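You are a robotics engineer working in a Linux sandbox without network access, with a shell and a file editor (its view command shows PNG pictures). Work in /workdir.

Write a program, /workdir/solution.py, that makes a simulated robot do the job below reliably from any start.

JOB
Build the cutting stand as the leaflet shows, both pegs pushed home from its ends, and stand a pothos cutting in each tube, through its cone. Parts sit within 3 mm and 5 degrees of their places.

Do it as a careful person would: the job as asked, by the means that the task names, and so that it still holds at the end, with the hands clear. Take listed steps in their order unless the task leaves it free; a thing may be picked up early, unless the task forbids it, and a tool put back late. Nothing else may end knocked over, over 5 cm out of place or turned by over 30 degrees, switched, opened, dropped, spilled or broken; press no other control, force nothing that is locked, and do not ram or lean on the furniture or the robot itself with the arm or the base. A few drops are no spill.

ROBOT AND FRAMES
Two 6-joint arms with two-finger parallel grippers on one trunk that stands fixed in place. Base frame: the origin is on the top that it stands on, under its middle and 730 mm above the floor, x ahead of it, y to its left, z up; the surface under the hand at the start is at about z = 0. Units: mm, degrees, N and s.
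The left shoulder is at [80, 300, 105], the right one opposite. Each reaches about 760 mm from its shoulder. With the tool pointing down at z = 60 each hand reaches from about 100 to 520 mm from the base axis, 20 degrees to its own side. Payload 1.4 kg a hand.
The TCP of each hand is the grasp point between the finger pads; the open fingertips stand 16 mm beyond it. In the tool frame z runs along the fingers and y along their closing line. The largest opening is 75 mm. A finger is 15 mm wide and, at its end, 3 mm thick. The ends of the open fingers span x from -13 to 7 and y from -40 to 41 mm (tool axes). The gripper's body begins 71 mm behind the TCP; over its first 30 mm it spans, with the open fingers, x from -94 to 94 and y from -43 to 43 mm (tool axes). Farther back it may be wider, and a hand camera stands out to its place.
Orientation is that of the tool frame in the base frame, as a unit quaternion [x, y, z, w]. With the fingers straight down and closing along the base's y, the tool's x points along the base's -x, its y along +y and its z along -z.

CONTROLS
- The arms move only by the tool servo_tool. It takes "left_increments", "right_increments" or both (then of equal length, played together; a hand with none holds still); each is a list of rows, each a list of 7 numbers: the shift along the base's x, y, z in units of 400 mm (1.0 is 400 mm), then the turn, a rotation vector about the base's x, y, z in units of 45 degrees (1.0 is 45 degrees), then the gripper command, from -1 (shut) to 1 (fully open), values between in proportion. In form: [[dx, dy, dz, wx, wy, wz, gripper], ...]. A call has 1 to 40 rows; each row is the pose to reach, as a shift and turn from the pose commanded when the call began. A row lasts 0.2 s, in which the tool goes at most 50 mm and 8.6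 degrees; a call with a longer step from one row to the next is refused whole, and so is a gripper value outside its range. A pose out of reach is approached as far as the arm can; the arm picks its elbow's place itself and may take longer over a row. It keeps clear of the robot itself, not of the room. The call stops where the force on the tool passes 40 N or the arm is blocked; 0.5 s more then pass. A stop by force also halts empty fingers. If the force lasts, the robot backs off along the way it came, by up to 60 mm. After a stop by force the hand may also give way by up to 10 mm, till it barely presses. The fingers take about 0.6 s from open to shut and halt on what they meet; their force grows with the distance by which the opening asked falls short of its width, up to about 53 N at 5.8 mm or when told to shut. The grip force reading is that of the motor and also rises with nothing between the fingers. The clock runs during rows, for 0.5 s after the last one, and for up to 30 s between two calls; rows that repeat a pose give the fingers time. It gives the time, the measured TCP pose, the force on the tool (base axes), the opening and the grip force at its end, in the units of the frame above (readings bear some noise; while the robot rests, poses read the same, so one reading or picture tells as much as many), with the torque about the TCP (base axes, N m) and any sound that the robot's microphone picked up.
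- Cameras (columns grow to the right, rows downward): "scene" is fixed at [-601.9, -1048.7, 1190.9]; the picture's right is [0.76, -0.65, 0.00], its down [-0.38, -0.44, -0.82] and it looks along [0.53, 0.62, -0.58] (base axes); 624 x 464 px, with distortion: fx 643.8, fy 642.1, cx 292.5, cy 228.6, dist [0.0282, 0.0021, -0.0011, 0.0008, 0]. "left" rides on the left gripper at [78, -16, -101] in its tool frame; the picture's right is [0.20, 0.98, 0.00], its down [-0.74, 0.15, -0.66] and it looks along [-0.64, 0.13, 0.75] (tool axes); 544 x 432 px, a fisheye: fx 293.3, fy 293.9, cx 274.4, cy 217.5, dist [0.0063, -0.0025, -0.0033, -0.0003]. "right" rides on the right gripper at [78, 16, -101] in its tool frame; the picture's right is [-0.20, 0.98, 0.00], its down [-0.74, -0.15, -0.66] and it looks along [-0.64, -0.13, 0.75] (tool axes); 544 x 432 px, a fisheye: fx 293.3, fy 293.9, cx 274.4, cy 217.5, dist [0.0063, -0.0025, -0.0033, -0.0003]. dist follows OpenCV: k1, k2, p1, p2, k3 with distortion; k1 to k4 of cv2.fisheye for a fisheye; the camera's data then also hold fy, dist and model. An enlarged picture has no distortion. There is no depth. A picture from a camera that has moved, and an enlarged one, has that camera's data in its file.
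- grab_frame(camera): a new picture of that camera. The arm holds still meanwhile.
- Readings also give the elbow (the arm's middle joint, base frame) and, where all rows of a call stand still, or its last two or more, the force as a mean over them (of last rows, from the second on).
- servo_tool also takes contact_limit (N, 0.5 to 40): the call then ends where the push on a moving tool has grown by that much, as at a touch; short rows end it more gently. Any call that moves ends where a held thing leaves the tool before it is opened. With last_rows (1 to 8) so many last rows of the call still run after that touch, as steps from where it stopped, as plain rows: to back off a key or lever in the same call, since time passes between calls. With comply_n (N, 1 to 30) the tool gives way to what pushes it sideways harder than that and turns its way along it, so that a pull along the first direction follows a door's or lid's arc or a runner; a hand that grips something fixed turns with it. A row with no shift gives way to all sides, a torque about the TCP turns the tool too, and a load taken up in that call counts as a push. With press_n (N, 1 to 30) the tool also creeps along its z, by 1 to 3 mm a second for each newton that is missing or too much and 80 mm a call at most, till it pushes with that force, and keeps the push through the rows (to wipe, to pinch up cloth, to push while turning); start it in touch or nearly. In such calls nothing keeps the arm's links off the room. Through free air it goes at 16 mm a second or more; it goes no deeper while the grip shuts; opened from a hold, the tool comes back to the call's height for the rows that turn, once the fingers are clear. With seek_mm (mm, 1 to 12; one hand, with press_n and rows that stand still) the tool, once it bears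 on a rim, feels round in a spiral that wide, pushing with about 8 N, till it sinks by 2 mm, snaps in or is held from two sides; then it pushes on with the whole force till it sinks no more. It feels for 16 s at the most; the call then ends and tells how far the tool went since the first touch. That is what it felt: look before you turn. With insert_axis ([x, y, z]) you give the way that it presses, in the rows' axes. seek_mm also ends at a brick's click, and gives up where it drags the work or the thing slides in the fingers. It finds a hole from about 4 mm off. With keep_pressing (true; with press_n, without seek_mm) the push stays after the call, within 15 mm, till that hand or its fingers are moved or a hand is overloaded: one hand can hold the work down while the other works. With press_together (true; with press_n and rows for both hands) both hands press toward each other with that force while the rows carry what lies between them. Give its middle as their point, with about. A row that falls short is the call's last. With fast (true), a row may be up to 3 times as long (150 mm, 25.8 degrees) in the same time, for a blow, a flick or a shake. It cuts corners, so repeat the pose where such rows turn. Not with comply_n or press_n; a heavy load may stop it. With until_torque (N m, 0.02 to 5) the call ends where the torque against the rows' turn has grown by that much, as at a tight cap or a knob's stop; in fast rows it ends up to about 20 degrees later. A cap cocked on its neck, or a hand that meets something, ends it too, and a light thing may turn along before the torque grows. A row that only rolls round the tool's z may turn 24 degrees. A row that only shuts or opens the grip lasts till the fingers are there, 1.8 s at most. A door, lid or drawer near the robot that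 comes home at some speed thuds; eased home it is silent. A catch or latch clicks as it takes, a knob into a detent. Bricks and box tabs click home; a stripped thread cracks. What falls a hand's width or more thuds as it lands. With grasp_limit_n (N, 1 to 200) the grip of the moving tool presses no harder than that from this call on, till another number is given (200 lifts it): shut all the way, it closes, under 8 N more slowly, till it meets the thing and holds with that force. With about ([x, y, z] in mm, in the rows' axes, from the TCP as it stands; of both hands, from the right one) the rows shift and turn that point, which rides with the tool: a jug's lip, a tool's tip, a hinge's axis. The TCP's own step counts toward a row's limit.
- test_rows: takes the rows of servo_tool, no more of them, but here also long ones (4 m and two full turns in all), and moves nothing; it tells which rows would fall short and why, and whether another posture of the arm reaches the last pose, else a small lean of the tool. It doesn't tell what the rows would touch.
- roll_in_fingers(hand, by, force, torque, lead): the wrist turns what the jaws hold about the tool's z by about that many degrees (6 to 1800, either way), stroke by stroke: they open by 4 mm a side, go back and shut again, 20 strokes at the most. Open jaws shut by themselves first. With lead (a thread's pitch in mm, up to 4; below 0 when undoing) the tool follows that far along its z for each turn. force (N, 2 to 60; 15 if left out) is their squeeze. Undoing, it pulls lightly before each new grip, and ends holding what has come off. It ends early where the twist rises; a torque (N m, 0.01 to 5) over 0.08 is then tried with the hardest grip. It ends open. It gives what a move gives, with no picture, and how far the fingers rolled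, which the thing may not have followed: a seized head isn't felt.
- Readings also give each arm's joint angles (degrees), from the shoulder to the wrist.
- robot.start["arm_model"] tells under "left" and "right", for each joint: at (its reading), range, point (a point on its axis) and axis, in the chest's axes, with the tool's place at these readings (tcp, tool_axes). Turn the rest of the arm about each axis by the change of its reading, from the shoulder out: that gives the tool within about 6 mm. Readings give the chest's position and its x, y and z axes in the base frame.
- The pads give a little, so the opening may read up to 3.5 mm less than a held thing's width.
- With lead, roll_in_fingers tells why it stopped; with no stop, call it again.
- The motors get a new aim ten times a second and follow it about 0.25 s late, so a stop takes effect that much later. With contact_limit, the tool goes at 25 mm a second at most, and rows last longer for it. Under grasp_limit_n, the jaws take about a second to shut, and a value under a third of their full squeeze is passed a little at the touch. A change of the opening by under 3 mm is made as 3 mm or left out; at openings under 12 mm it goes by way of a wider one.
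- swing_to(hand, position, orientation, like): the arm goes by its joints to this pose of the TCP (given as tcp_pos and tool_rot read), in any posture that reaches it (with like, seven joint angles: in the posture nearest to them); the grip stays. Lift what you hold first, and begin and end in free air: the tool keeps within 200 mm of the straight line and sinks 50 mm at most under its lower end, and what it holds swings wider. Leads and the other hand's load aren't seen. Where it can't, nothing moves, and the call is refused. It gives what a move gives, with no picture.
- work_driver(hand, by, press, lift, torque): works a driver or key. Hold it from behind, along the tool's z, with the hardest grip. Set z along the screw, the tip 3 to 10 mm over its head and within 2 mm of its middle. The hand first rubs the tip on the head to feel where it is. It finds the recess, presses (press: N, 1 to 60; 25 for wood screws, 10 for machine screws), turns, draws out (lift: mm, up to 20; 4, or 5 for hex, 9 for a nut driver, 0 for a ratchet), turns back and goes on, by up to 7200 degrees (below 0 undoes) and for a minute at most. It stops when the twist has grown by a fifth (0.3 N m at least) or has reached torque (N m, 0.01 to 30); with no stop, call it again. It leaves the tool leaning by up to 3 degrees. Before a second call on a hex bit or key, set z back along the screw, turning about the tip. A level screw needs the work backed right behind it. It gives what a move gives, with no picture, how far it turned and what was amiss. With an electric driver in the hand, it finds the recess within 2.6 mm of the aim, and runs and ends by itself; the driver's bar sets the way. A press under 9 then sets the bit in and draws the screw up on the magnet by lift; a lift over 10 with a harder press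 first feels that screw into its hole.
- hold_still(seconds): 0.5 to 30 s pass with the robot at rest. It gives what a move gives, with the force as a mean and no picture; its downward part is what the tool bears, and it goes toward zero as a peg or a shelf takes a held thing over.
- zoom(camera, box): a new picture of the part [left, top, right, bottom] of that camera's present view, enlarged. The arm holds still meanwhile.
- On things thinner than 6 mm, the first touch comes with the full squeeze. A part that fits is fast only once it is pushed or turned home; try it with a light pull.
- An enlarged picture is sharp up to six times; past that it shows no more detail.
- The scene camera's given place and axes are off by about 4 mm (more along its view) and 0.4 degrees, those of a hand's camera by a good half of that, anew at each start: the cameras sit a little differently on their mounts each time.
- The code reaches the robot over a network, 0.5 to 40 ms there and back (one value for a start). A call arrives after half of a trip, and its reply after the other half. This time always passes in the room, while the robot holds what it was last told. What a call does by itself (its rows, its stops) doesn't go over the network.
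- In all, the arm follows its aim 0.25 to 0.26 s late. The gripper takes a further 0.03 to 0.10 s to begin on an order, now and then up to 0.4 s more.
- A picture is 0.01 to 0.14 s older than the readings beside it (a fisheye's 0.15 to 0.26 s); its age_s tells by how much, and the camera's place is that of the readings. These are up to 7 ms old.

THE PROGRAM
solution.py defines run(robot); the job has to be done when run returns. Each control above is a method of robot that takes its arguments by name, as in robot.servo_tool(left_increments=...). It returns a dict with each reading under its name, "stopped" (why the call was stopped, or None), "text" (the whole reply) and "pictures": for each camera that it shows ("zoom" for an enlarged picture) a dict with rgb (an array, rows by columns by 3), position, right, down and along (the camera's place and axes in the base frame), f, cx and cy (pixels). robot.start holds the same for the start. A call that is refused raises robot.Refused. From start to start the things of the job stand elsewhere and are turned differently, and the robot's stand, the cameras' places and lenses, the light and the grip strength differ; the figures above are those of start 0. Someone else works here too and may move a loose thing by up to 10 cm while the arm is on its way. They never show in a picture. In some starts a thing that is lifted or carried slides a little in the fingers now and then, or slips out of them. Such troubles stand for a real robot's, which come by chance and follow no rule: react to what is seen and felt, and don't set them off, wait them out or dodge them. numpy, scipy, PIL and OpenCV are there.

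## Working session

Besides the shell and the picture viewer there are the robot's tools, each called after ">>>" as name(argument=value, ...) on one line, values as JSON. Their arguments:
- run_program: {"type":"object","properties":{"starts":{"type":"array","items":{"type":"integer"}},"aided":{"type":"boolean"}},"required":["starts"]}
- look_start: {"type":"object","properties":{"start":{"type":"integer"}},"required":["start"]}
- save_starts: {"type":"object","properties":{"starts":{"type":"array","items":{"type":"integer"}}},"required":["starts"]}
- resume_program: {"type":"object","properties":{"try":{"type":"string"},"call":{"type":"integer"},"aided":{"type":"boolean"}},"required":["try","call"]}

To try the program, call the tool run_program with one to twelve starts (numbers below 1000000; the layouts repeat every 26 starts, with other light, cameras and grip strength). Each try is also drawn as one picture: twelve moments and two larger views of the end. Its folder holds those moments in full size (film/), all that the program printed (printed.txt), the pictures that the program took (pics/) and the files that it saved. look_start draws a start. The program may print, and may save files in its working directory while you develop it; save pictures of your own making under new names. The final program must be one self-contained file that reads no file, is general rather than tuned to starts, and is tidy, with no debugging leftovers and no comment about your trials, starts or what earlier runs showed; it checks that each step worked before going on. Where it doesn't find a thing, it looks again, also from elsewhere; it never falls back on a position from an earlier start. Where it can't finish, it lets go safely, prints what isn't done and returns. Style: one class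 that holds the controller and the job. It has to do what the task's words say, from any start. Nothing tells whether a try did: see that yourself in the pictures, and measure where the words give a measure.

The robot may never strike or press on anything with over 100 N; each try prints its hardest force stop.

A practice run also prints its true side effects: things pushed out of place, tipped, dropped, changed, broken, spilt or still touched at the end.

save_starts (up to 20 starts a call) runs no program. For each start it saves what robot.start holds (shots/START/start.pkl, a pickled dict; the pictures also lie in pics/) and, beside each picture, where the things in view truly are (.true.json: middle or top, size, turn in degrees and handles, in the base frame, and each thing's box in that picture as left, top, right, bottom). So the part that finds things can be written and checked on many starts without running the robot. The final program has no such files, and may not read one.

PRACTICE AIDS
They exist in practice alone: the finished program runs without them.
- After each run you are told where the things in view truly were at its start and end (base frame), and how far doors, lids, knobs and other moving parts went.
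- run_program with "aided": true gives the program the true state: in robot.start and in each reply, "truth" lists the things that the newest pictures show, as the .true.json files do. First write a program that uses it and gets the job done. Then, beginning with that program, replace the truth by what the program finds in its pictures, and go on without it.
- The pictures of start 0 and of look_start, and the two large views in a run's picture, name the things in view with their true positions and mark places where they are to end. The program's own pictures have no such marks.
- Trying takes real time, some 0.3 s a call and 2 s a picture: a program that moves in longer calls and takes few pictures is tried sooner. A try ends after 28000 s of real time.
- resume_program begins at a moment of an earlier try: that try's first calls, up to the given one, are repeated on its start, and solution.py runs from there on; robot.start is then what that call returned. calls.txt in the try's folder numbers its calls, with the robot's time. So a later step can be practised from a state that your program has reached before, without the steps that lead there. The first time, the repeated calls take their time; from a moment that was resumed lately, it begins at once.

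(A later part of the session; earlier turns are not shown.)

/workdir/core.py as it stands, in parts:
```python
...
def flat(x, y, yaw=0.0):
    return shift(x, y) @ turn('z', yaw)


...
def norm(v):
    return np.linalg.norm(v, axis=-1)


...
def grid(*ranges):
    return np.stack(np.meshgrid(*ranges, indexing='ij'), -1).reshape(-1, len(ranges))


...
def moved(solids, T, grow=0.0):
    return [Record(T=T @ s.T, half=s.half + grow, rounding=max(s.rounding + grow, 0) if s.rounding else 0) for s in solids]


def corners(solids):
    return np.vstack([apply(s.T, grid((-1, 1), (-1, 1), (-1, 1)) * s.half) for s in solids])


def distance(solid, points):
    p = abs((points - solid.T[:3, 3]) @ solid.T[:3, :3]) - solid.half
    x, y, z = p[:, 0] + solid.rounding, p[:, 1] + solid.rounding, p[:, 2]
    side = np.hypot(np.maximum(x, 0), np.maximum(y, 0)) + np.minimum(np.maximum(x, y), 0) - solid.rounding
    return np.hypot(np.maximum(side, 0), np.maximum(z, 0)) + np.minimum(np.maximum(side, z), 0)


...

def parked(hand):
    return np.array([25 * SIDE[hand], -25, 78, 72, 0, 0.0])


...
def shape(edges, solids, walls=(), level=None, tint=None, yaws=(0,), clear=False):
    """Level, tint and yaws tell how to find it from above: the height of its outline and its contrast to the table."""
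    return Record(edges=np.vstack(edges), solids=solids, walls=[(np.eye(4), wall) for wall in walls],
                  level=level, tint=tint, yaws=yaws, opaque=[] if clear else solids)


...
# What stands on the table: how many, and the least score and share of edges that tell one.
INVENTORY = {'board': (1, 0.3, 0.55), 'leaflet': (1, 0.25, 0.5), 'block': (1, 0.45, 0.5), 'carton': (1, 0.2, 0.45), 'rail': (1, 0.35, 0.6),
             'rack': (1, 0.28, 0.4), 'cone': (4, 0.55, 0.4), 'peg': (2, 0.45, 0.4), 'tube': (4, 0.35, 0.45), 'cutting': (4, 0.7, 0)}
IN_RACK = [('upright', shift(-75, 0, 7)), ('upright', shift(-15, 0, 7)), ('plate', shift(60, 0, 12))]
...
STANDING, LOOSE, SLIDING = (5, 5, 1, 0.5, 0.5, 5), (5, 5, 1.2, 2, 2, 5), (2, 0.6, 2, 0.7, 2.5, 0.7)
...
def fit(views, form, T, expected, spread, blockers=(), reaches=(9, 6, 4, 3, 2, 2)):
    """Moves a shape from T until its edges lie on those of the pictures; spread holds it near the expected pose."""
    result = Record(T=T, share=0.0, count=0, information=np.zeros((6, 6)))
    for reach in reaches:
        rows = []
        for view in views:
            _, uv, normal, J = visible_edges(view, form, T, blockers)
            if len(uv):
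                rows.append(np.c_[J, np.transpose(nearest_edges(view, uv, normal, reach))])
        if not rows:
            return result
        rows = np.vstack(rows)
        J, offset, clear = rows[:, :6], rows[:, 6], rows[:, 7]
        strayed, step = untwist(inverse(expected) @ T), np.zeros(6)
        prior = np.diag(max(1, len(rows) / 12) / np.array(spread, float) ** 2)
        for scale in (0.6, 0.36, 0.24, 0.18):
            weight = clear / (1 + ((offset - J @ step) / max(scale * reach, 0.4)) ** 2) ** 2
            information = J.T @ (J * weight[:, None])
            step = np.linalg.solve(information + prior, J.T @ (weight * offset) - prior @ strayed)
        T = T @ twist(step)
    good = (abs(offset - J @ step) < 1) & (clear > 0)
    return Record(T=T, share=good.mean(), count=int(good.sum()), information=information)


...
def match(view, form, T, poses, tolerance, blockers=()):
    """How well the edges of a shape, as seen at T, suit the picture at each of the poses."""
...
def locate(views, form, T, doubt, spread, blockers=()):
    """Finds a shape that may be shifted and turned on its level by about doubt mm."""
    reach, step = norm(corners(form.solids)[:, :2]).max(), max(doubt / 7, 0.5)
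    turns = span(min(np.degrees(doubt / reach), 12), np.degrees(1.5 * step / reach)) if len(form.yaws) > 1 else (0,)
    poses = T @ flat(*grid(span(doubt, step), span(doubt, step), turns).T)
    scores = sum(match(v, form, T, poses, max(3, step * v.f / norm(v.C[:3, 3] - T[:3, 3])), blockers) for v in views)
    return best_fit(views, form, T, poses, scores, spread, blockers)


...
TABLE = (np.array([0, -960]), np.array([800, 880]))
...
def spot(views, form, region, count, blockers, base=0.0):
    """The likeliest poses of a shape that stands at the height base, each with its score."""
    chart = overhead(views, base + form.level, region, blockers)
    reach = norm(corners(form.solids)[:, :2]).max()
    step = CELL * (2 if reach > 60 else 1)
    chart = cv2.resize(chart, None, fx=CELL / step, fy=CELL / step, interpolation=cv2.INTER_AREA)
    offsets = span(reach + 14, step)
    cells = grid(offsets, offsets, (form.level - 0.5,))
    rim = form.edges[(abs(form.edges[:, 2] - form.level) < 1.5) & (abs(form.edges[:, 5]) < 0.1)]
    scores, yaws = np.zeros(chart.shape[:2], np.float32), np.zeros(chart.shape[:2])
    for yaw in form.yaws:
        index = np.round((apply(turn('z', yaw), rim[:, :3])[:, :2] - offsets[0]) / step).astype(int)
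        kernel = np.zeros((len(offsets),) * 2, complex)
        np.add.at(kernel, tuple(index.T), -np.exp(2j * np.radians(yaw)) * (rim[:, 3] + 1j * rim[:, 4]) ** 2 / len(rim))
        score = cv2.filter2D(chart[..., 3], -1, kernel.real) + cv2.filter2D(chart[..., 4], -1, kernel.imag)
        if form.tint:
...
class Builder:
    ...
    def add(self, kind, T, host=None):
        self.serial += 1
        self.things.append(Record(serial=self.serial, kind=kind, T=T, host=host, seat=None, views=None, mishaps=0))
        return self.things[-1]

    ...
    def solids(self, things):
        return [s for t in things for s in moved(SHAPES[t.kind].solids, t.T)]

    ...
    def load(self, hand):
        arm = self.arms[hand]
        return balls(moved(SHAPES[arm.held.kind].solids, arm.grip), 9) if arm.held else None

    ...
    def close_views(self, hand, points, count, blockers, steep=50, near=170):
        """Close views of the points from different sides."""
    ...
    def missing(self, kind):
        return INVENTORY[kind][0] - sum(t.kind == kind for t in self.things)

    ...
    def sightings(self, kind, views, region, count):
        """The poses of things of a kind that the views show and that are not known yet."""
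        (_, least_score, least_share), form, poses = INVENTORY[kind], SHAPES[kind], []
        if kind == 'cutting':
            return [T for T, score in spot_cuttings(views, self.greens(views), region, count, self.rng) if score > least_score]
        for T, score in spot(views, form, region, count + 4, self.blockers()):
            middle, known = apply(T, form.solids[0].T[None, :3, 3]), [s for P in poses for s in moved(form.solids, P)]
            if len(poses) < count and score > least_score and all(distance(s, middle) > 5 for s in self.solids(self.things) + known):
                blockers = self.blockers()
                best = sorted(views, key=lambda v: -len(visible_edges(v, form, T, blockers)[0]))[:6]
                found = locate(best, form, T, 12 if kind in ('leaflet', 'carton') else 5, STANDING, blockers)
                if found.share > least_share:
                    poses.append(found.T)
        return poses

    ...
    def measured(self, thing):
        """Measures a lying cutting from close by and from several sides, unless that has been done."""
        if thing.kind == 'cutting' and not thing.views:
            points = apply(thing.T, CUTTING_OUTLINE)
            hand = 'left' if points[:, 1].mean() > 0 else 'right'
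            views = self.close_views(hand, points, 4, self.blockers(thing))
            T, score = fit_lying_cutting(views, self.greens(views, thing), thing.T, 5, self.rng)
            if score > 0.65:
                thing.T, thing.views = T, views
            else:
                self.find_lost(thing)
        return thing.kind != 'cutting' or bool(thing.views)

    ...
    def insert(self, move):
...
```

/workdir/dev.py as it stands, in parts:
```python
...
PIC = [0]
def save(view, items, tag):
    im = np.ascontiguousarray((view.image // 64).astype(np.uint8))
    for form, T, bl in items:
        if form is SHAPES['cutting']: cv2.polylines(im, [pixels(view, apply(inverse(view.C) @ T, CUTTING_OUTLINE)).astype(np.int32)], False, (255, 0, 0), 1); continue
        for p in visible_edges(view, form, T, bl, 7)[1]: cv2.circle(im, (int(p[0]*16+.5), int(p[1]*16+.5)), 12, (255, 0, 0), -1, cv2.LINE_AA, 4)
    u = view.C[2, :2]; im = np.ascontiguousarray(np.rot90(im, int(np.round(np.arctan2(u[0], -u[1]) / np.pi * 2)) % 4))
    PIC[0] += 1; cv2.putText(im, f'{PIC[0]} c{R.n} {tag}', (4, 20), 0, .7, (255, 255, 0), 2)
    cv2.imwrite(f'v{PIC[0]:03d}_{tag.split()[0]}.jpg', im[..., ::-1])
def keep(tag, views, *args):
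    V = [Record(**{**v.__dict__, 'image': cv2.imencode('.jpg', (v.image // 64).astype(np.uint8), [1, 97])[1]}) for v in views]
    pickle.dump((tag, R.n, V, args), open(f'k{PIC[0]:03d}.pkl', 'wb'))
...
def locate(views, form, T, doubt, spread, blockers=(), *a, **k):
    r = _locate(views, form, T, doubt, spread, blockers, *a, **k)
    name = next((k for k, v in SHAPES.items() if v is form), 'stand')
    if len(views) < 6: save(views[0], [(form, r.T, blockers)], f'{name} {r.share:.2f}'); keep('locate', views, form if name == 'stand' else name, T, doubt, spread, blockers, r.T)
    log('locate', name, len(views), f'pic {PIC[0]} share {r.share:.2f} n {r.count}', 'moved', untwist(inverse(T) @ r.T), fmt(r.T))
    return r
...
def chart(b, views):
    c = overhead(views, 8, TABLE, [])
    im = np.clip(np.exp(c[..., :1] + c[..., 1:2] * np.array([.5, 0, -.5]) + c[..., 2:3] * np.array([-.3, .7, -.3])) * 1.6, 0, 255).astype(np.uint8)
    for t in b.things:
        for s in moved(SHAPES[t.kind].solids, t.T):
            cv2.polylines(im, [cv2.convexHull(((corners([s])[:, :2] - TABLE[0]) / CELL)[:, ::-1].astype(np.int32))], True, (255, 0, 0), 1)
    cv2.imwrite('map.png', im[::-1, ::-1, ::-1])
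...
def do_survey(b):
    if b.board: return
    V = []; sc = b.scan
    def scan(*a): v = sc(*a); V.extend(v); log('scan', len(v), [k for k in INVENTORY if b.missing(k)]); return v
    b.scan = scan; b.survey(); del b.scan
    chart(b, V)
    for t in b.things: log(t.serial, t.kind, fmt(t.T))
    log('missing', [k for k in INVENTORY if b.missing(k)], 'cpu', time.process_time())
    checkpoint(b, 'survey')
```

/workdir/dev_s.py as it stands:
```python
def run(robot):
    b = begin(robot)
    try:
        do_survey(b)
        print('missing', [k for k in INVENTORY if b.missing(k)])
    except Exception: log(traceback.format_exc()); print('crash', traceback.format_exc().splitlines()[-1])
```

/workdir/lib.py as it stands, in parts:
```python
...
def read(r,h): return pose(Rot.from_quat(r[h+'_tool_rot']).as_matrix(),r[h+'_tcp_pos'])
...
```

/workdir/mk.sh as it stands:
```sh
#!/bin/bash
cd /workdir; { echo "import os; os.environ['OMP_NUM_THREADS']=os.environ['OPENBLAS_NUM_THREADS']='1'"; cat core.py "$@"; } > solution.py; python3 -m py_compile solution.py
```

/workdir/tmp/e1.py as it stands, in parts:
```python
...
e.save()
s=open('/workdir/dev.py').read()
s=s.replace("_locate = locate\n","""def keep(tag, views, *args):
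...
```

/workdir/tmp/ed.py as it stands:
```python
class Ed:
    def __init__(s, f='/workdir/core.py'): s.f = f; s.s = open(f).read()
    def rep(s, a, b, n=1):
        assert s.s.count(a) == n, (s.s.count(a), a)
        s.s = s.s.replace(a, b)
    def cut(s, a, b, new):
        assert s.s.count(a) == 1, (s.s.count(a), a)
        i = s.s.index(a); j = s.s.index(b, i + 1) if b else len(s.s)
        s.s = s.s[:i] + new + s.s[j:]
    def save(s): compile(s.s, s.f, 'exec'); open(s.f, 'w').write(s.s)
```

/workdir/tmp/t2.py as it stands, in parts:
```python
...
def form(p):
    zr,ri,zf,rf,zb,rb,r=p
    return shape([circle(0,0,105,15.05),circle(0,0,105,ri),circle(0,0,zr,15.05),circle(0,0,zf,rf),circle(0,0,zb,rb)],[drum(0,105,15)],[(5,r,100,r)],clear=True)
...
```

>>> run_program(starts=[26,29,31,32,37,38,40,41,42])

```text
start 26: the program ran to its end; ended at 475 s after 248 calls; force stops 0; side effects: none; picture: runs/024_start26/film.png
truly, at the start (base frame, mm): walnut base board middle [387.0, 103.0, 12.0], turned -91.0 degrees; walnut rail middle [271.0, 47.0, 8.0], turned -86.0 degrees; walnut upright middle [466.0, -173.0, 64.0], turned -93.0 degrees; locking peg middle [325.0, 622.0, 9.0], turned -31.0 degrees; walnut upright middle [463.0, -233.0, 64.0], turned -93.0 degrees; locking peg middle [163.0, -138.0, 9.0], turned -9.0 degrees; brass name plate middle [458.0, -308.0, 28.0], turned -93.0 degrees; glass tube middle [525.0, 515.0, 53.0], turned -152.0 degrees; ceramic cone middle [418.0, -428.0, 15.0], turned 131.0 degrees; pothos cutting middle [373.0, 608.0, 15.0], turned 110.0 degrees; glass tube middle [378.0, 390.0, 53.0], turned 134.0 degrees; ceramic cone middle [146.0, 23.0, 15.0], turned 122.0 degrees; pothos cutting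 middle [525.0, 642.0, 15.0], turned -130.0 degrees; glass tube middle [185.0, 305.0, 53.0], turned -123.0 degrees; ceramic cone middle [294.0, -330.0, 15.0], turned -31.0 degrees; pothos cutting middle [176.0, 461.0, 15.0], turned 21.0 degrees
truly, at the end (base frame, mm): walnut base board middle [387.0, 103.0, 12.0], turned -91.0 degrees; walnut rail middle [271.0, 47.0, 8.0], turned -86.0 degrees; walnut upright middle [466.0, -173.0, 64.0], turned -93.0 degrees; locking peg middle [325.0, 622.0, 9.0], turned -31.0 degrees; walnut upright middle [463.0, -233.0, 64.0], turned -93.0 degrees; locking peg middle [163.0, -138.0, 9.0], turned -9.0 degrees; brass name plate middle [458.0, -308.0, 28.0], turned -93.0 degrees; glass tube middle [525.0, 515.0, 53.0], turned -152.0 degrees; ceramic cone middle [418.0, -428.0, 15.0], turned 131.0 degrees; pothos cutting middle [373.0, 608.0, 15.0], turned 110.0 degrees; glass tube middle [378.0, 390.0, 53.0], turned 134.0 degrees; ceramic cone middle [146.0, 23.0, 15.0], turned 122.0 degrees; pothos cutting middle [525.0, 642.0, 15.0], turned -130.0 degrees; glass tube middle [185.0, 305.0, 53.0], turned -123.0 degrees; ceramic cone middle [294.0, -330.0, 15.0], turned -31.0 degrees; pothos cutting middle [176.0, 461.0, 15.0], turned 21.0 degrees
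solution.py:702: RuntimeWarning: invalid value encountered in divide
  contrast = cv2.filter2D(chart[..., :3] @ np.float32(form.tint), -1, inner / inner.sum() - outer / outer.sum())
missing ['cone']

start 29: the program ran to its end; ended at 506 s after 251 calls; force stops 0; side effects: none; picture: runs/024_start29/film.png
truly, at the start (base frame, mm): walnut base board middle [425.0, -265.0, 12.0], turned -89.0 degrees; walnut rail middle [209.0, -411.0, 8.0], turned -100.0 degrees; walnut upright middle [489.0, -562.0, 64.0], turned -88.0 degrees; locking peg middle [259.0, 26.0, 9.0], turned -10.0 degrees; walnut upright middle [491.0, -622.0, 64.0], turned -88.0 degrees; locking peg middle [416.0, -638.0, 9.0], turned 59.0 degrees; brass name plate middle [494.0, -697.0, 28.0], turned -88.0 degrees; glass tube middle [124.0, -47.0, 53.0], turned 30.0 degrees; ceramic cone middle [352.0, -555.0, 15.0], turned -50.0 degrees; pothos cutting middle [192.0, 123.0, 20.0], turned 88.0 degrees; glass tube middle [420.0, 243.0, 53.0], turned 63.0 degrees; ceramic cone middle [676.0, -554.0, 15.0], turned 21.0 degrees; pothos cutting middle [417.0, 91.0, 15.0], turned 131.0 degrees; glass tube middle [187.0, -125.0, 53.0], turned 84.0 degrees; ceramic cone middle [329.0, -758.0, 15.0], turned -130.0 degrees; pothos cutting middle [284.0, -65.0, 20.0], turned 162.0 degrees
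truly, at the end (base frame, mm): walnut base board middle [425.0, -265.0, 12.0], turned -89.0 degrees; walnut rail middle [209.0, -411.0, 8.0], turned -100.0 degrees; walnut upright middle [489.0, -562.0, 64.0], turned -88.0 degrees; locking peg middle [259.0, 26.0, 9.0], turned -10.0 degrees; walnut upright middle [491.0, -622.0, 64.0], turned -88.0 degrees; locking peg middle [416.0, -638.0, 9.0], turned 59.0 degrees; brass name plate middle [494.0, -697.0, 28.0], turned -88.0 degrees; glass tube middle [124.0, -47.0, 53.0], turned 30.0 degrees; ceramic cone middle [352.0, -555.0, 15.0], turned -50.0 degrees; pothos cutting middle [192.0, 123.0, 20.0], turned 88.0 degrees; glass tube middle [420.0, 243.0, 53.0], turned 63.0 degrees; ceramic cone middle [676.0, -554.0, 15.0], turned 21.0 degrees; pothos cutting middle [417.0, 91.0, 15.0], turned 131.0 degrees; glass tube middle [187.0, -125.0, 53.0], turned 84.0 degrees; ceramic cone middle [329.0, -758.0, 15.0], turned -130.0 degrees; pothos cutting middle [284.0, -65.0, 20.0], turned 162.0 degrees
solution.py:702: RuntimeWarning: invalid value encountered in divide
  contrast = cv2.filter2D(chart[..., :3] @ np.float32(form.tint), -1, inner / inner.sum() - outer / outer.sum())
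missing ['block', 'cone']

start 31: the program ran to its end; ended at 452 s after 240 calls; force stops 0; side effects: none; picture: runs/024_start31/film.png
truly, at the start (base frame, mm): walnut base board middle [394.0, -36.0, 12.0], turned -94.0 degrees; walnut rail middle [270.0, -42.0, 8.0], turned -87.0 degrees; walnut upright middle [478.0, -323.0, 64.0], turned -71.0 degrees; locking peg middle [225.0, 236.0, 9.0], turned 130.0 degrees; walnut upright middle [498.0, -380.0, 64.0], turned -71.0 degrees; locking peg middle [330.0, -302.0, 9.0], turned 175.0 degrees; brass name plate middle [522.0, -451.0, 28.0], turned -71.0 degrees; glass tube middle [693.0, 324.0, 53.0], turned -177.0 degrees; ceramic cone middle [217.0, -438.0, 15.0], turned -119.0 degrees; pothos cutting middle [576.0, 475.0, 15.0], turned 155.0 degrees; glass tube middle [151.0, 242.0, 53.0], turned -134.0 degrees; ceramic cone middle [246.0, -343.0, 15.0], turned 24.0 degrees; pothos cutting middle [430.0, 446.0, 15.0], turned -168.0 degrees; glass tube middle [585.0, 277.0, 53.0], turned -103.0 degrees; ceramic cone middle [380.0, -501.0, 15.0], turned 178.0 degrees; pothos cutting middle [394.0, 181.0, 14.0], turned 10.0 degrees
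truly, at the end (base frame, mm): walnut base board middle [394.0, -36.0, 12.0], turned -94.0 degrees; walnut rail middle [270.0, -42.0, 8.0], turned -87.0 degrees; walnut upright middle [478.0, -323.0, 64.0], turned -71.0 degrees; locking peg middle [225.0, 236.0, 9.0], turned 130.0 degrees; walnut upright middle [498.0, -380.0, 64.0], turned -71.0 degrees; locking peg middle [330.0, -302.0, 9.0], turned 175.0 degrees; brass name plate middle [522.0, -451.0, 28.0], turned -71.0 degrees; glass tube middle [693.0, 324.0, 53.0], turned -177.0 degrees; pothos cutting middle [576.0, 475.0, 15.0], turned 155.0 degrees; glass tube middle [151.0, 242.0, 53.0], turned -134.0 degrees; ceramic cone middle [246.0, -343.0, 15.0], turned 24.0 degrees; pothos cutting middle [430.0, 446.0, 15.0], turned -168.0 degrees; glass tube middle [585.0, 277.0, 53.0], turned -103.0 degrees; ceramic cone middle [380.0, -501.0, 15.0], turned 178.0 degrees; pothos cutting middle [394.0, 181.0, 14.0], turned 10.0 degrees; glass tube middle [181.0, 97.0, 53.0], turned 117.0 degrees
solution.py:702: RuntimeWarning: invalid value encountered in divide
  contrast = cv2.filter2D(chart[..., :3] @ np.float32(form.tint), -1, inner / inner.sum() - outer / outer.sum())
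missing ['cone']

start 32: the program ran to its end; ended at 483 s after 243 calls; force stops 0; side effects: none; picture: runs/024_start32/film.png
truly, at the start (base frame, mm): walnut base board middle [413.0, 250.0, 12.0], turned -90.0 degrees; walnut rail middle [308.0, 319.0, 8.0], turned 85.0 degrees; walnut upright middle [506.0, -11.0, 64.0], turned -83.0 degrees; locking peg middle [495.0, 259.0, 9.0], turned -61.0 degrees; walnut upright middle [513.0, -70.0, 64.0], turned -83.0 degrees; locking peg middle [406.0, -270.0, 9.0], turned 65.0 degrees; brass name plate middle [523.0, -145.0, 28.0], turned -83.0 degrees; glass tube middle [500.0, 773.0, 53.0], turned -94.0 degrees; ceramic cone middle [165.0, 84.0, 15.0], turned 140.0 degrees; pothos cutting middle [155.0, 688.0, 15.0], turned -65.0 degrees; glass tube middle [702.0, 634.0, 53.0], turned 170.0 degrees; ceramic cone middle [305.0, -227.0, 15.0], turned -180.0 degrees; pothos cutting middle [145.0, 566.0, 15.0], turned -33.0 degrees; glass tube middle [617.0, 573.0, 53.0], turned -15.0 degrees; ceramic cone middle [686.0, -31.0, 15.0], turned 115.0 degrees; pothos cutting middle [316.0, 663.0, 15.0], turned -56.0 degrees
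truly, at the end (base frame, mm): walnut base board middle [413.0, 250.0, 12.0], turned -90.0 degrees; walnut rail middle [308.0, 319.0, 8.0], turned 85.0 degrees; walnut upright middle [506.0, -11.0, 64.0], turned -83.0 degrees; locking peg middle [495.0, 259.0, 9.0], turned -61.0 degrees; walnut upright middle [513.0, -70.0, 64.0], turned -83.0 degrees; locking peg middle [406.0, -270.0, 9.0], turned 65.0 degrees; brass name plate middle [523.0, -145.0, 28.0], turned -83.0 degrees; glass tube middle [500.0, 773.0, 53.0], turned -94.0 degrees; ceramic cone middle [165.0, 84.0, 15.0], turned 140.0 degrees; pothos cutting middle [155.0, 688.0, 15.0], turned -65.0 degrees; glass tube middle [702.0, 634.0, 53.0], turned 170.0 degrees; ceramic cone middle [305.0, -227.0, 15.0], turned -180.0 degrees; pothos cutting middle [145.0, 566.0, 15.0], turned -33.0 degrees; glass tube middle [617.0, 573.0, 53.0], turned -15.0 degrees; ceramic cone middle [686.0, -31.0, 15.0], turned 115.0 degrees; pothos cutting middle [316.0, 663.0, 15.0], turned -56.0 degrees
solution.py:702: RuntimeWarning: invalid value encountered in divide
  contrast = cv2.filter2D(chart[..., :3] @ np.float32(form.tint), -1, inner / inner.sum() - outer / outer.sum())
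missing ['cone']

start 37: the program ran to its end; ended at 471 s after 247 calls; force stops 0; side effects: none; picture: runs/024_start37/film.png
truly, at the start (base frame, mm): walnut base board middle [389.0, -33.0, 12.0], turned -90.0 degrees; walnut rail middle [255.0, -2.0, 8.0], turned -96.0 degrees; walnut upright middle [502.0, -293.0, 64.0], turned -85.0 degrees; locking peg middle [310.0, 448.0, 9.0], turned -24.0 degrees; walnut upright middle [507.0, -353.0, 64.0], turned -85.0 degrees; locking peg middle [293.0, -336.0, 9.0], turned 77.0 degrees; brass name plate middle [513.0, -428.0, 28.0], turned -85.0 degrees; glass tube middle [200.0, 325.0, 53.0], turned -125.0 degrees; ceramic cone middle [397.0, -528.0, 15.0], turned -141.0 degrees; pothos cutting middle [599.0, 449.0, 15.0], turned 161.0 degrees; glass tube middle [361.0, 288.0, 53.0], turned -16.0 degrees; ceramic cone middle [684.0, -463.0, 15.0], turned 171.0 degrees; pothos cutting middle [629.0, 295.0, 15.0], turned 145.0 degrees; glass tube middle [223.0, 270.0, 53.0], turned 71.0 degrees; ceramic cone middle [86.0, -124.0, 15.0], turned 139.0 degrees; pothos cutting middle [531.0, 564.0, 15.0], turned -137.0 degrees
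truly, at the end (base frame, mm): walnut base board middle [389.0, -33.0, 12.0], turned -90.0 degrees; walnut rail middle [255.0, -2.0, 8.0], turned -96.0 degrees; walnut upright middle [502.0, -293.0, 64.0], turned -85.0 degrees; locking peg middle [310.0, 448.0, 9.0], turned -24.0 degrees; walnut upright middle [507.0, -353.0, 64.0], turned -85.0 degrees; locking peg middle [293.0, -336.0, 9.0], turned 77.0 degrees; brass name plate middle [513.0, -428.0, 28.0], turned -85.0 degrees; glass tube middle [200.0, 325.0, 53.0], turned -125.0 degrees; ceramic cone middle [397.0, -528.0, 15.0], turned -141.0 degrees; pothos cutting middle [599.0, 449.0, 15.0], turned 161.0 degrees; glass tube middle [361.0, 288.0, 53.0], turned -16.0 degrees; ceramic cone middle [684.0, -463.0, 15.0], turned 171.0 degrees; pothos cutting middle [629.0, 295.0, 15.0], turned 145.0 degrees; glass tube middle [223.0, 270.0, 53.0], turned 71.0 degrees; ceramic cone middle [86.0, -124.0, 15.0], turned 139.0 degrees; pothos cutting middle [531.0, 564.0, 15.0], turned -137.0 degrees
solution.py:702: RuntimeWarning: invalid value encountered in divide
  contrast = cv2.filter2D(chart[..., :3] @ np.float32(form.tint), -1, inner / inner.sum() - outer / outer.sum())
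missing ['cone']

start 38: the program ran to its end; ended at 465 s after 244 calls; force stops 0; side effects: none; picture: runs/024_start38/film.png
truly, at the start (base frame, mm): walnut base board middle [408.0, -184.0, 12.0], turned -90.0 degrees; walnut rail middle [199.0, -202.0, 8.0], turned 91.0 degrees; walnut upright middle [504.0, -452.0, 64.0], turned -81.0 degrees; locking peg middle [325.0, 51.0, 9.0], turned -147.0 degrees; walnut upright middle [514.0, -511.0, 64.0], turned -81.0 degrees; locking peg middle [259.0, -486.0, 9.0], turned 113.0 degrees; brass name plate middle [526.0, -585.0, 28.0], turned -81.0 degrees; glass tube middle [405.0, 378.0, 53.0], turned -4.0 degrees; ceramic cone middle [282.0, -316.0, 15.0], turned 110.0 degrees; pothos cutting middle [325.0, 297.0, 15.0], turned 156.0 degrees; glass tube middle [118.0, -31.0, 53.0], turned 99.0 degrees; ceramic cone middle [393.0, -475.0, 15.0], turned 145.0 degrees; pothos cutting middle [575.0, 390.0, 15.0], turned -123.0 degrees; glass tube middle [344.0, 209.0, 53.0], turned 52.0 degrees; ceramic cone middle [305.0, -403.0, 15.0], turned 92.0 degrees; pothos cutting middle [607.0, 168.0, 15.0], turned 73.0 degrees
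truly, at the end (base frame, mm): walnut base board middle [408.0, -184.0, 12.0], turned -90.0 degrees; walnut rail middle [199.0, -202.0, 8.0], turned 91.0 degrees; walnut upright middle [504.0, -452.0, 64.0], turned -81.0 degrees; locking peg middle [325.0, 51.0, 9.0], turned -147.0 degrees; walnut upright middle [514.0, -511.0, 64.0], turned -81.0 degrees; locking peg middle [259.0, -486.0, 9.0], turned 113.0 degrees; brass name plate middle [526.0, -585.0, 28.0], turned -81.0 degrees; glass tube middle [405.0, 378.0, 53.0], turned -4.0 degrees; ceramic cone middle [282.0, -316.0, 15.0], turned 110.0 degrees; pothos cutting middle [325.0, 297.0, 15.0], turned 156.0 degrees; glass tube middle [118.0, -31.0, 53.0], turned 99.0 degrees; pothos cutting middle [575.0, 390.0, 15.0], turned -123.0 degrees; glass tube middle [344.0, 209.0, 53.0], turned 52.0 degrees; ceramic cone middle [305.0, -403.0, 15.0], turned 92.0 degrees; pothos cutting middle [607.0, 168.0, 15.0], turned 73.0 degrees; glass tube middle [172.0, 122.0, 53.0], turned 118.0 degrees
solution.py:702: RuntimeWarning: invalid value encountered in divide
  contrast = cv2.filter2D(chart[..., :3] @ np.float32(form.tint), -1, inner / inner.sum() - outer / outer.sum())
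missing ['cone']

start 40: the program ran to its end; ended at 469 s after 250 calls; force stops 0; side effects: none; picture: runs/024_start40/film.png
truly, at the start (base frame, mm): walnut base board middle [439.0, 46.0, 12.0], turned -87.0 degrees; walnut rail middle [293.0, 44.0, 8.0], turned -90.0 degrees; walnut upright middle [466.0, -231.0, 64.0], turned -91.0 degrees; locking peg middle [162.0, 68.0, 9.0], turned -6.0 degrees; walnut upright middle [465.0, -291.0, 64.0], turned -91.0 degrees; locking peg middle [309.0, -193.0, 9.0], turned -173.0 degrees; brass name plate middle [464.0, -366.0, 28.0], turned -91.0 degrees; glass tube middle [343.0, 286.0, 53.0], turned 157.0 degrees; ceramic cone middle [129.0, 8.0, 15.0], turned -118.0 degrees; pothos cutting middle [199.0, 437.0, 15.0], turned -154.0 degrees; glass tube middle [287.0, 344.0, 53.0], turned -60.0 degrees; ceramic cone middle [314.0, -255.0, 15.0], turned -7.0 degrees; pothos cutting middle [385.0, 556.0, 15.0], turned 124.0 degrees; glass tube middle [676.0, 487.0, 53.0], turned 25.0 degrees; ceramic cone middle [623.0, -362.0, 15.0], turned 152.0 degrees; pothos cutting middle [560.0, 306.0, 14.0], turned -59.0 degrees
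truly, at the end (base frame, mm): walnut base board middle [439.0, 46.0, 12.0], turned -87.0 degrees; walnut rail middle [293.0, 44.0, 8.0], turned -90.0 degrees; walnut upright middle [466.0, -231.0, 64.0], turned -91.0 degrees; locking peg middle [162.0, 68.0, 9.0], turned -6.0 degrees; walnut upright middle [465.0, -291.0, 64.0], turned -91.0 degrees; locking peg middle [309.0, -193.0, 9.0], turned -173.0 degrees; brass name plate middle [464.0, -366.0, 28.0], turned -91.0 degrees; glass tube middle [343.0, 286.0, 53.0], turned 157.0 degrees; ceramic cone middle [129.0, 8.0, 15.0], turned -118.0 degrees; pothos cutting middle [199.0, 437.0, 15.0], turned -154.0 degrees; glass tube middle [287.0, 344.0, 53.0], turned -60.0 degrees; ceramic cone middle [314.0, -255.0, 15.0], turned -7.0 degrees; pothos cutting middle [385.0, 556.0, 15.0], turned 124.0 degrees; ceramic cone middle [623.0, -362.0, 15.0], turned 152.0 degrees; pothos cutting middle [560.0, 306.0, 14.0], turned -59.0 degrees; glass tube middle [150.0, 251.0, 53.0], turned 40.0 degrees
solution.py:702: RuntimeWarning: invalid value encountered in divide
  contrast = cv2.filter2D(chart[..., :3] @ np.float32(form.tint), -1, inner / inner.sum() - outer / outer.sum())
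missing ['cone']

start 41: the program ran to its end; ended at 483 s after 246 calls; force stops 0; side effects: none; picture: runs/024_start41/film.png
truly, at the start (base frame, mm): walnut base board middle [403.0, -56.0, 12.0], turned -90.0 degrees; walnut rail middle [309.0, -43.0, 8.0], turned -89.0 degrees; walnut upright middle [596.0, -325.0, 64.0], turned -104.0 degrees; locking peg middle [203.0, 208.0, 9.0], turned -41.0 degrees; walnut upright middle [582.0, -384.0, 64.0], turned -104.0 degrees; locking peg middle [278.0, -315.0, 9.0], turned -41.0 degrees; brass name plate middle [565.0, -457.0, 28.0], turned -104.0 degrees; glass tube middle [433.0, 476.0, 53.0], turned -37.0 degrees; ceramic cone middle [392.0, -312.0, 15.0], turned 159.0 degrees; pothos cutting middle [594.0, 438.0, 15.0], turned -51.0 degrees; glass tube middle [260.0, 478.0, 53.0], turned -51.0 degrees; ceramic cone middle [301.0, -384.0, 15.0], turned -154.0 degrees; pothos cutting middle [602.0, 263.0, 16.0], turned 115.0 degrees; glass tube middle [342.0, 196.0, 53.0], turned -44.0 degrees; ceramic cone middle [429.0, -539.0, 15.0], turned -11.0 degrees; pothos cutting middle [421.0, 303.0, 7.0], turned -11.0 degrees
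truly, at the end (base frame, mm): walnut base board middle [403.0, -56.0, 12.0], turned -90.0 degrees; walnut rail middle [309.0, -43.0, 8.0], turned -89.0 degrees; walnut upright middle [596.0, -325.0, 64.0], turned -104.0 degrees; locking peg middle [203.0, 208.0, 9.0], turned -41.0 degrees; walnut upright middle [582.0, -384.0, 64.0], turned -104.0 degrees; locking peg middle [278.0, -315.0, 9.0], turned -41.0 degrees; brass name plate middle [565.0, -457.0, 28.0], turned -104.0 degrees; glass tube middle [433.0, 476.0, 53.0], turned -37.0 degrees; ceramic cone middle [392.0, -312.0, 15.0], turned 159.0 degrees; pothos cutting middle [594.0, 438.0, 15.0], turned -51.0 degrees; glass tube middle [260.0, 478.0, 53.0], turned -51.0 degrees; ceramic cone middle [301.0, -384.0, 15.0], turned -154.0 degrees; pothos cutting middle [602.0, 263.0, 16.0], turned 115.0 degrees; glass tube middle [342.0, 196.0, 53.0], turned -44.0 degrees; ceramic cone middle [429.0, -539.0, 15.0], turned -11.0 degrees; pothos cutting middle [421.0, 303.0, 7.0], turned -11.0 degrees
solution.py:702: RuntimeWarning: invalid value encountered in divide
  contrast = cv2.filter2D(chart[..., :3] @ np.float32(form.tint), -1, inner / inner.sum() - outer / outer.sum())
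missing ['cone']

start 42: the program ran to its end; ended at 515 s after 248 calls; force stops 0; side effects: none; picture: runs/024_start42/film.png
truly, at the start (base frame, mm): walnut base board middle [421.0, -263.0, 12.0], turned -92.0 degrees; walnut rail middle [197.0, -318.0, 8.0], turned 99.0 degrees; walnut upright middle [507.0, -572.0, 64.0], turned -89.0 degrees; locking peg middle [193.0, -56.0, 9.0], turned -146.0 degrees; walnut upright middle [508.0, -632.0, 64.0], turned -89.0 degrees; locking peg middle [695.0, -569.0, 9.0], turned -129.0 degrees; brass name plate middle [510.0, -707.0, 28.0], turned -89.0 degrees; glass tube middle [191.0, 118.0, 53.0], turned -118.0 degrees; ceramic cone middle [167.0, -585.0, 15.0], turned -134.0 degrees; pothos cutting middle [305.0, 156.0, 2.0], turned 136.0 degrees; glass tube middle [268.0, 10.0, 53.0], turned 1.0 degrees; ceramic cone middle [247.0, -701.0, 15.0], turned 112.0 degrees; pothos cutting middle [407.0, 292.0, 15.0], turned 48.0 degrees; glass tube middle [302.0, 200.0, 53.0], turned -111.0 degrees; ceramic cone middle [321.0, -501.0, 15.0], turned -20.0 degrees; pothos cutting middle [593.0, 133.0, 50.0], turned -79.0 degrees
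truly, at the end (base frame, mm): walnut base board middle [421.0, -263.0, 12.0], turned -92.0 degrees; walnut rail middle [197.0, -318.0, 8.0], turned 99.0 degrees; walnut upright middle [507.0, -572.0, 64.0], turned -89.0 degrees; locking peg middle [193.0, -56.0, 9.0], turned -146.0 degrees; walnut upright middle [508.0, -632.0, 64.0], turned -89.0 degrees; locking peg middle [695.0, -569.0, 9.0], turned -129.0 degrees; brass name plate middle [510.0, -707.0, 28.0], turned -89.0 degrees; glass tube middle [191.0, 118.0, 53.0], turned -118.0 degrees; ceramic cone middle [167.0, -585.0, 15.0], turned -134.0 degrees; pothos cutting middle [305.0, 156.0, 2.0], turned 136.0 degrees; glass tube middle [268.0, 10.0, 53.0], turned 1.0 degrees; ceramic cone middle [247.0, -701.0, 15.0], turned 112.0 degrees; pothos cutting middle [407.0, 292.0, 15.0], turned 48.0 degrees; glass tube middle [302.0, 200.0, 53.0], turned -111.0 degrees; ceramic cone middle [321.0, -501.0, 15.0], turned -20.0 degrees; pothos cutting middle [593.0, 133.0, 50.0], turned -79.0 degrees
solution.py:702: RuntimeWarning: invalid value encountered in divide
  contrast = cv2.filter2D(chart[..., :3] @ np.float32(form.tint), -1, inner / inner.sum() - outer / outer.sum())
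missing ['cone', 'tube']
```

```bash
cd /workdir; sed -i 's/(form.level - 0.5,)/(form.level - 1,)/' core.py; grep -E "locate block|scan|^\S+ \S+ [0-9]+ " runs/024_start29/log.txt | cut -c1-140; grep -E "locate tube|scan" runs/024_start42/log.txt | cut -c1-140; python3 -c "
import cv2,numpy as np
cv2.imwrite('tmp/o.png',np.vstack([cv2.resize(cv2.imread(f'runs/024_start{n}/map.png'),None,fx=1.5,fy=1.5) for n in (29,42)]))"
```

```text
[182 255s] scan 30 ['leaflet', 'block', 'carton', 'rail', 'rack', 'cone', 'peg', 'tube', 'cutting']
[182 281s] locate block 6 pic 4 share 0.46 n 317 moved [ 0.7  1.1  0.  -0.  -0.   0.5] (502.1,100.3,0.0 yaw -89.5 tilt 0.0)
[217 466s] scan 10 ['block', 'cone']
[217 477s] locate block 6 pic 4 share 0.43 n 326 moved [ 0.5  0.1  0.  -0.   0.   0.9] (501.1,100.5,0.0 yaw -89.1 tilt 0.0)
[250 541s] scan 10 ['block', 'cone']
[250 547s] locate block 6 pic 4 share 0.35 n 284 moved [-0.4  0.5  0.  -0.  -0.   1.1] (501.5,97.4,0.0 yaw -88.9 tilt 0.0)
[250 552s] 1 board (432.5,-252.8,0.0 yaw -87.5 tilt 0.0)
[250 552s] 2 leaflet (504.3,-254.1,-0.0 yaw -88.0 tilt 0.1)
[250 552s] 3 carton (727.3,-803.0,0.0 yaw -100.4 tilt 0.1)
[250 552s] 4 rail (223.3,-404.3,0.1 yaw -98.5 tilt 0.0)
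[250 552s] 5 rack (507.7,-619.3,0.1 yaw -86.6 tilt 0.0)
[250 552s] 6 upright (503.3,-544.4,7.1 yaw -86.6 tilt 0.0)
[250 552s] 7 upright (506.8,-604.3,7.1 yaw -86.6 tilt 0.0)
[250 552s] 8 plate (511.2,-679.2,12.1 yaw -86.6 tilt 0.0)
[250 552s] 9 peg (259.1,33.6,0.1 yaw 170.6 tilt 0.0)
[250 552s] 10 peg (434.2,-623.3,0.0 yaw -119.9 tilt 0.0)
[250 552s] 11 tube (128.0,-42.1,0.0 yaw -0.0 tilt 0.0)
[250 552s] 12 tube (415.5,254.0,-0.0 yaw -0.0 tilt 0.0)
[250 552s] 13 tube (193.7,-120.3,-0.0 yaw -0.0 tilt 0.0)
[250 552s] 14 tube (643.7,281.8,0.0 yaw -0.0 tilt 0.0)
[250 552s] 15 cutting (392.6,-29.8,7.0 yaw -163.5 tilt 92.3)
[250 552s] 16 cutting (272.7,-171.2,6.0 yaw 164.7 tilt 91.9)
[250 552s] 17 cutting (450.6,-8.7,4.9 yaw 159.4 tilt 86.0)
[250 552s] 18 cutting (75.7,109.0,1.6 yaw 89.7 tilt 90.6)
[179 241s] scan 30 ['leaflet', 'block', 'carton', 'rail', 'rack', 'cone', 'peg', 'tube', 'cutting']
[179 329s] locate tube 6 pic 4 share 0.66 n 233 moved [-0.5  0.1  0.  -0.  -0.   0. ] (265.5,6.1,0.0 yaw 0.0 tilt 0.0)
[179 332s] locate tube 6 pic 4 share 0.67 n 315 moved [-0.1  1.5  0.  -0.  -0.  -0. ] (189.9,115.5,0.0 yaw 0.0 tilt 0.0)
[179 334s] locate tube 6 pic 4 share 0.64 n 244 moved [-0.5 -0.7 -0.   0.  -0.  -0. ] (303.5,195.3,-0.0 yaw -0.0 tilt 0.0)
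[179 336s] locate tube 6 pic 4 share 0.25 n 119 moved [ 0.5 -0.7  0.   0.   0.  -0. ] (222.5,-688.7,0.0 yaw 0.0 tilt 0.0)
[179 339s] locate tube 6 pic 4 share 0.43 n 200 moved [ 0.7  0.5  0.  -0.   0.  -0. ] (678.7,40.5,0.0 yaw -0.0 tilt 0.0)
[179 341s] locate tube 6 pic 4 share 0.24 n 82 moved [ 0.   0.3 -0.  -0.  -0.   0. ] (622.0,-847.7,-0.0 yaw 0.0 tilt 0.0)
[179 345s] locate tube 6 pic 4 share 0.21 n 80 moved [-0.7  0.7 -0.  -0.  -0.   0. ] (185.3,-419.3,-0.0 yaw 0.0 tilt 0.0)
[179 347s] locate tube 6 pic 4 share 0.27 n 62 moved [-0.6 -0.8 -0.   0.  -0.  -0. ] (387.4,-264.8,-0.0 yaw -0.0 tilt 0.0)
[213 462s] scan 10 ['cone', 'tube']
[213 476s] locate tube 6 pic 4 share 0.25 n 119 moved [ 0.5 -0.7  0.   0.   0.  -0. ] (222.5,-688.7,0.0 yaw 0.0 tilt 0.0)
[213 478s] locate tube 6 pic 4 share 0.44 n 233 moved [ 0.6  0.8  0.  -0.   0.  -0. ] (678.6,40.8,0.0 yaw -0.0 tilt 0.0)
[247 541s] scan 10 ['cone', 'tube']
[247 549s] locate tube 6 pic 4 share 0.26 n 121 moved [ 0.6 -0.7  0.   0.   0.   0. ] (222.6,-688.7,0.0 yaw 0.0 tilt 0.0)
[247 550s] locate tube 6 pic 4 share 0.44 n 233 moved [ 0.6  0.8  0.  -0.   0.  -0. ] (678.6,40.8,0.0 yaw -0.0 tilt 0.0)
```

View /workdir/tmp/o.png

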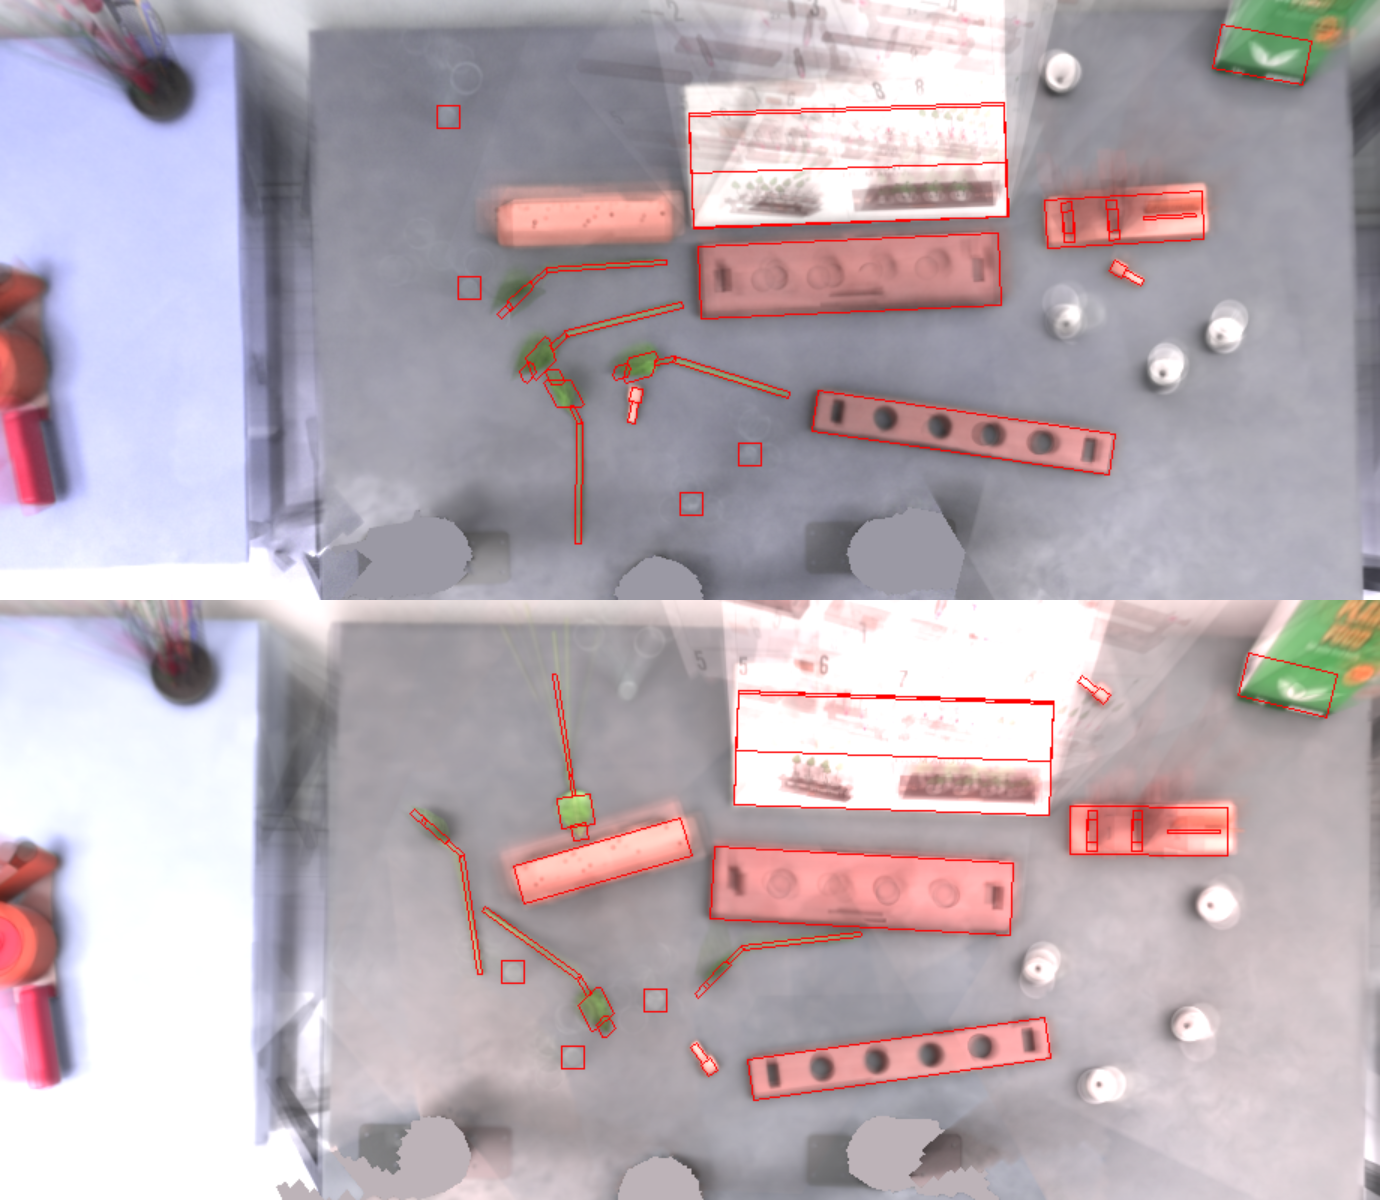

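```bash
cd /workdir; cat > tmp/e2.py <<'EOF'
import sys; sys.path.insert(0,'/workdir/tmp')
from ed import Ed
e=Ed()
e.rep("max(1, len(rows) / 12)","max(1, len(rows) / len(views) / 12)")
e.rep("""                if found.share > least_share:
                    poses.append(found.T)
""","""                if 0.6 * least_share < found.share < least_share:
                    points = corners(moved(form.solids, found.T))
                    found = locate(self.close_views(nearer_hand(points), points, 3, blockers), form, found.T, 4, STANDING, blockers)
                if found.share > least_share:
                    poses.append(found.T)
""")
e.rep("""            hand = 'left' if points[:, 1].mean() > 0 else 'right'
            views = self.close_views(hand, points,""","""            views = self.close_views(nearer_hand(points), points,""")
e.rep("""def parked(hand):""","""def nearer_hand(points):
    return 'left' if points[:, 1].mean() > 0 else 'right'


def parked(hand):""")
e.rep("'block': (1, 0.45, 0.5)","'block': (1, 0.45, 0.35)")
e.rep("'tube': (4, 0.35, 0.45)","'tube': (4, 0.35, 0.5)")
e.rep("scores = sum(match(v, form, T, poses, max(3, step * v.f / norm(v.C[:3, 3] - T[:3, 3])), blockers) for v in views)",
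      "scores = sum((match(v, form, T, poses, max(3, step * v.f / norm(v.C[:3, 3] - T[:3, 3])), blockers) for v in views), np.zeros(len(poses)))")
e.save()
s=open('/workdir/dev.py').read()
s=s.replace("    chart(b, V)\n","    chart(b, V); keep('survey', V); os.rename(f'k{PIC[0]:03d}.pkl', 'survey.pkl')\n")
s=s.replace("if len(views) < 6: save","if 0 < len(views) < 6: save")
open('/workdir/dev.py','w').write(s)
EOF
python3 tmp/e2.py; ./mk.sh dev.py dev_s.py
cat > tmp/patch.py <<'EOF'
from pl import *
for n in (26,29,31,32,37,38,40,41,42):
    f=glob.glob(f'/workdir/state/{n}_*')[0];k,d=pickle.load(open(f,'rb'));b=Builder.__new__(Builder);b.__dict__.update(d)
    im=cv2.imread(f'/workdir/runs/024_start{n}/map.png')[::-1,::-1].astype(np.float32).min(2)
    K=lambda r:cv2.getStructuringElement(cv2.MORPH_ELLIPSE,(r,r)).astype(np.float32)
    ring=K(41).copy();ring[6:35,6:35]-=K(29)
    s=cv2.filter2D(im,-1,K(17)/K(17).sum())-cv2.filter2D(im,-1,ring/ring.sum())
    P=grid(np.arange(s.shape[0]),np.arange(s.shape[1]))*2.+TABLE[0];s=s.ravel()
    for so in b.solids([t for t in b.things if t.kind in('leaflet','carton')]): s[distance(so,np.c_[P,0*P[:,0]+3])<22]=0
    s[(P[:,0]>715)|(P[:,0]<70)|(abs(P[:,1])>790)]=0
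    while b.missing('cone'):
        i=s.argmax();b.add('cone',flat(*(P[i]-(4,0))));print(n,P[i],round(s[i]),end='; ');s[norm(P-P[i])<40]=0
    print()
    if b.missing('block'): b.add('block',flat(502,100,-89.5))
    if b.missing('tube'): b.add('tube',flat(678.7,40.5))
    pickle.dump((k,b.__dict__),open(f,'wb'))
EOF
cd tmp; python3 patch.py
```

```text
26 [ 608. -166.] 88; 26 [ 428. -426.] 85; 26 [142.  18.] 80; 26 [ 664. -100.] 76; 
29 [ 710. -538.] 95; 29 [ 314. -682.] 91; 29 [ 360. -758.] 87; 29 [672. -52.] 80; 
31 [ 256. -356.] 109; 31 [ 622. -362.] 105; 31 [ 226. -446.] 82; 31 [654. 154.] 81; 
32 [ 304. -240.] 113; 32 [696. -32.] 96; 32 [158.  84.] 96; 32 [390. -42.] 92; 
37 [ 676. -482.] 120; 37 [  70. -132.] 98; 37 [ 382. -542.] 83; 37 [682. 154.] 73; 
38 [ 276. -338.] 85; 38 [ 298. -428.] 77; 38 [ 312. -604.] 76; 38 [ 380. -502.] 69; 
40 [ 318. -272.] 99; 40 [ 628. -382.] 96; 40 [ 300. -352.] 95; 40 [128.   6.] 86; 
41 [ 308. -406.] 83; 41 [ 430. -556.] 71; 41 [ 318. -194.] 67; 41 [ 562. -420.] 66; 
42 [ 392. -746.] 78; 42 [ 232. -716.] 68; 42 [ 150. -594.] 67; 42 [ 310. -514.] 66; 
```

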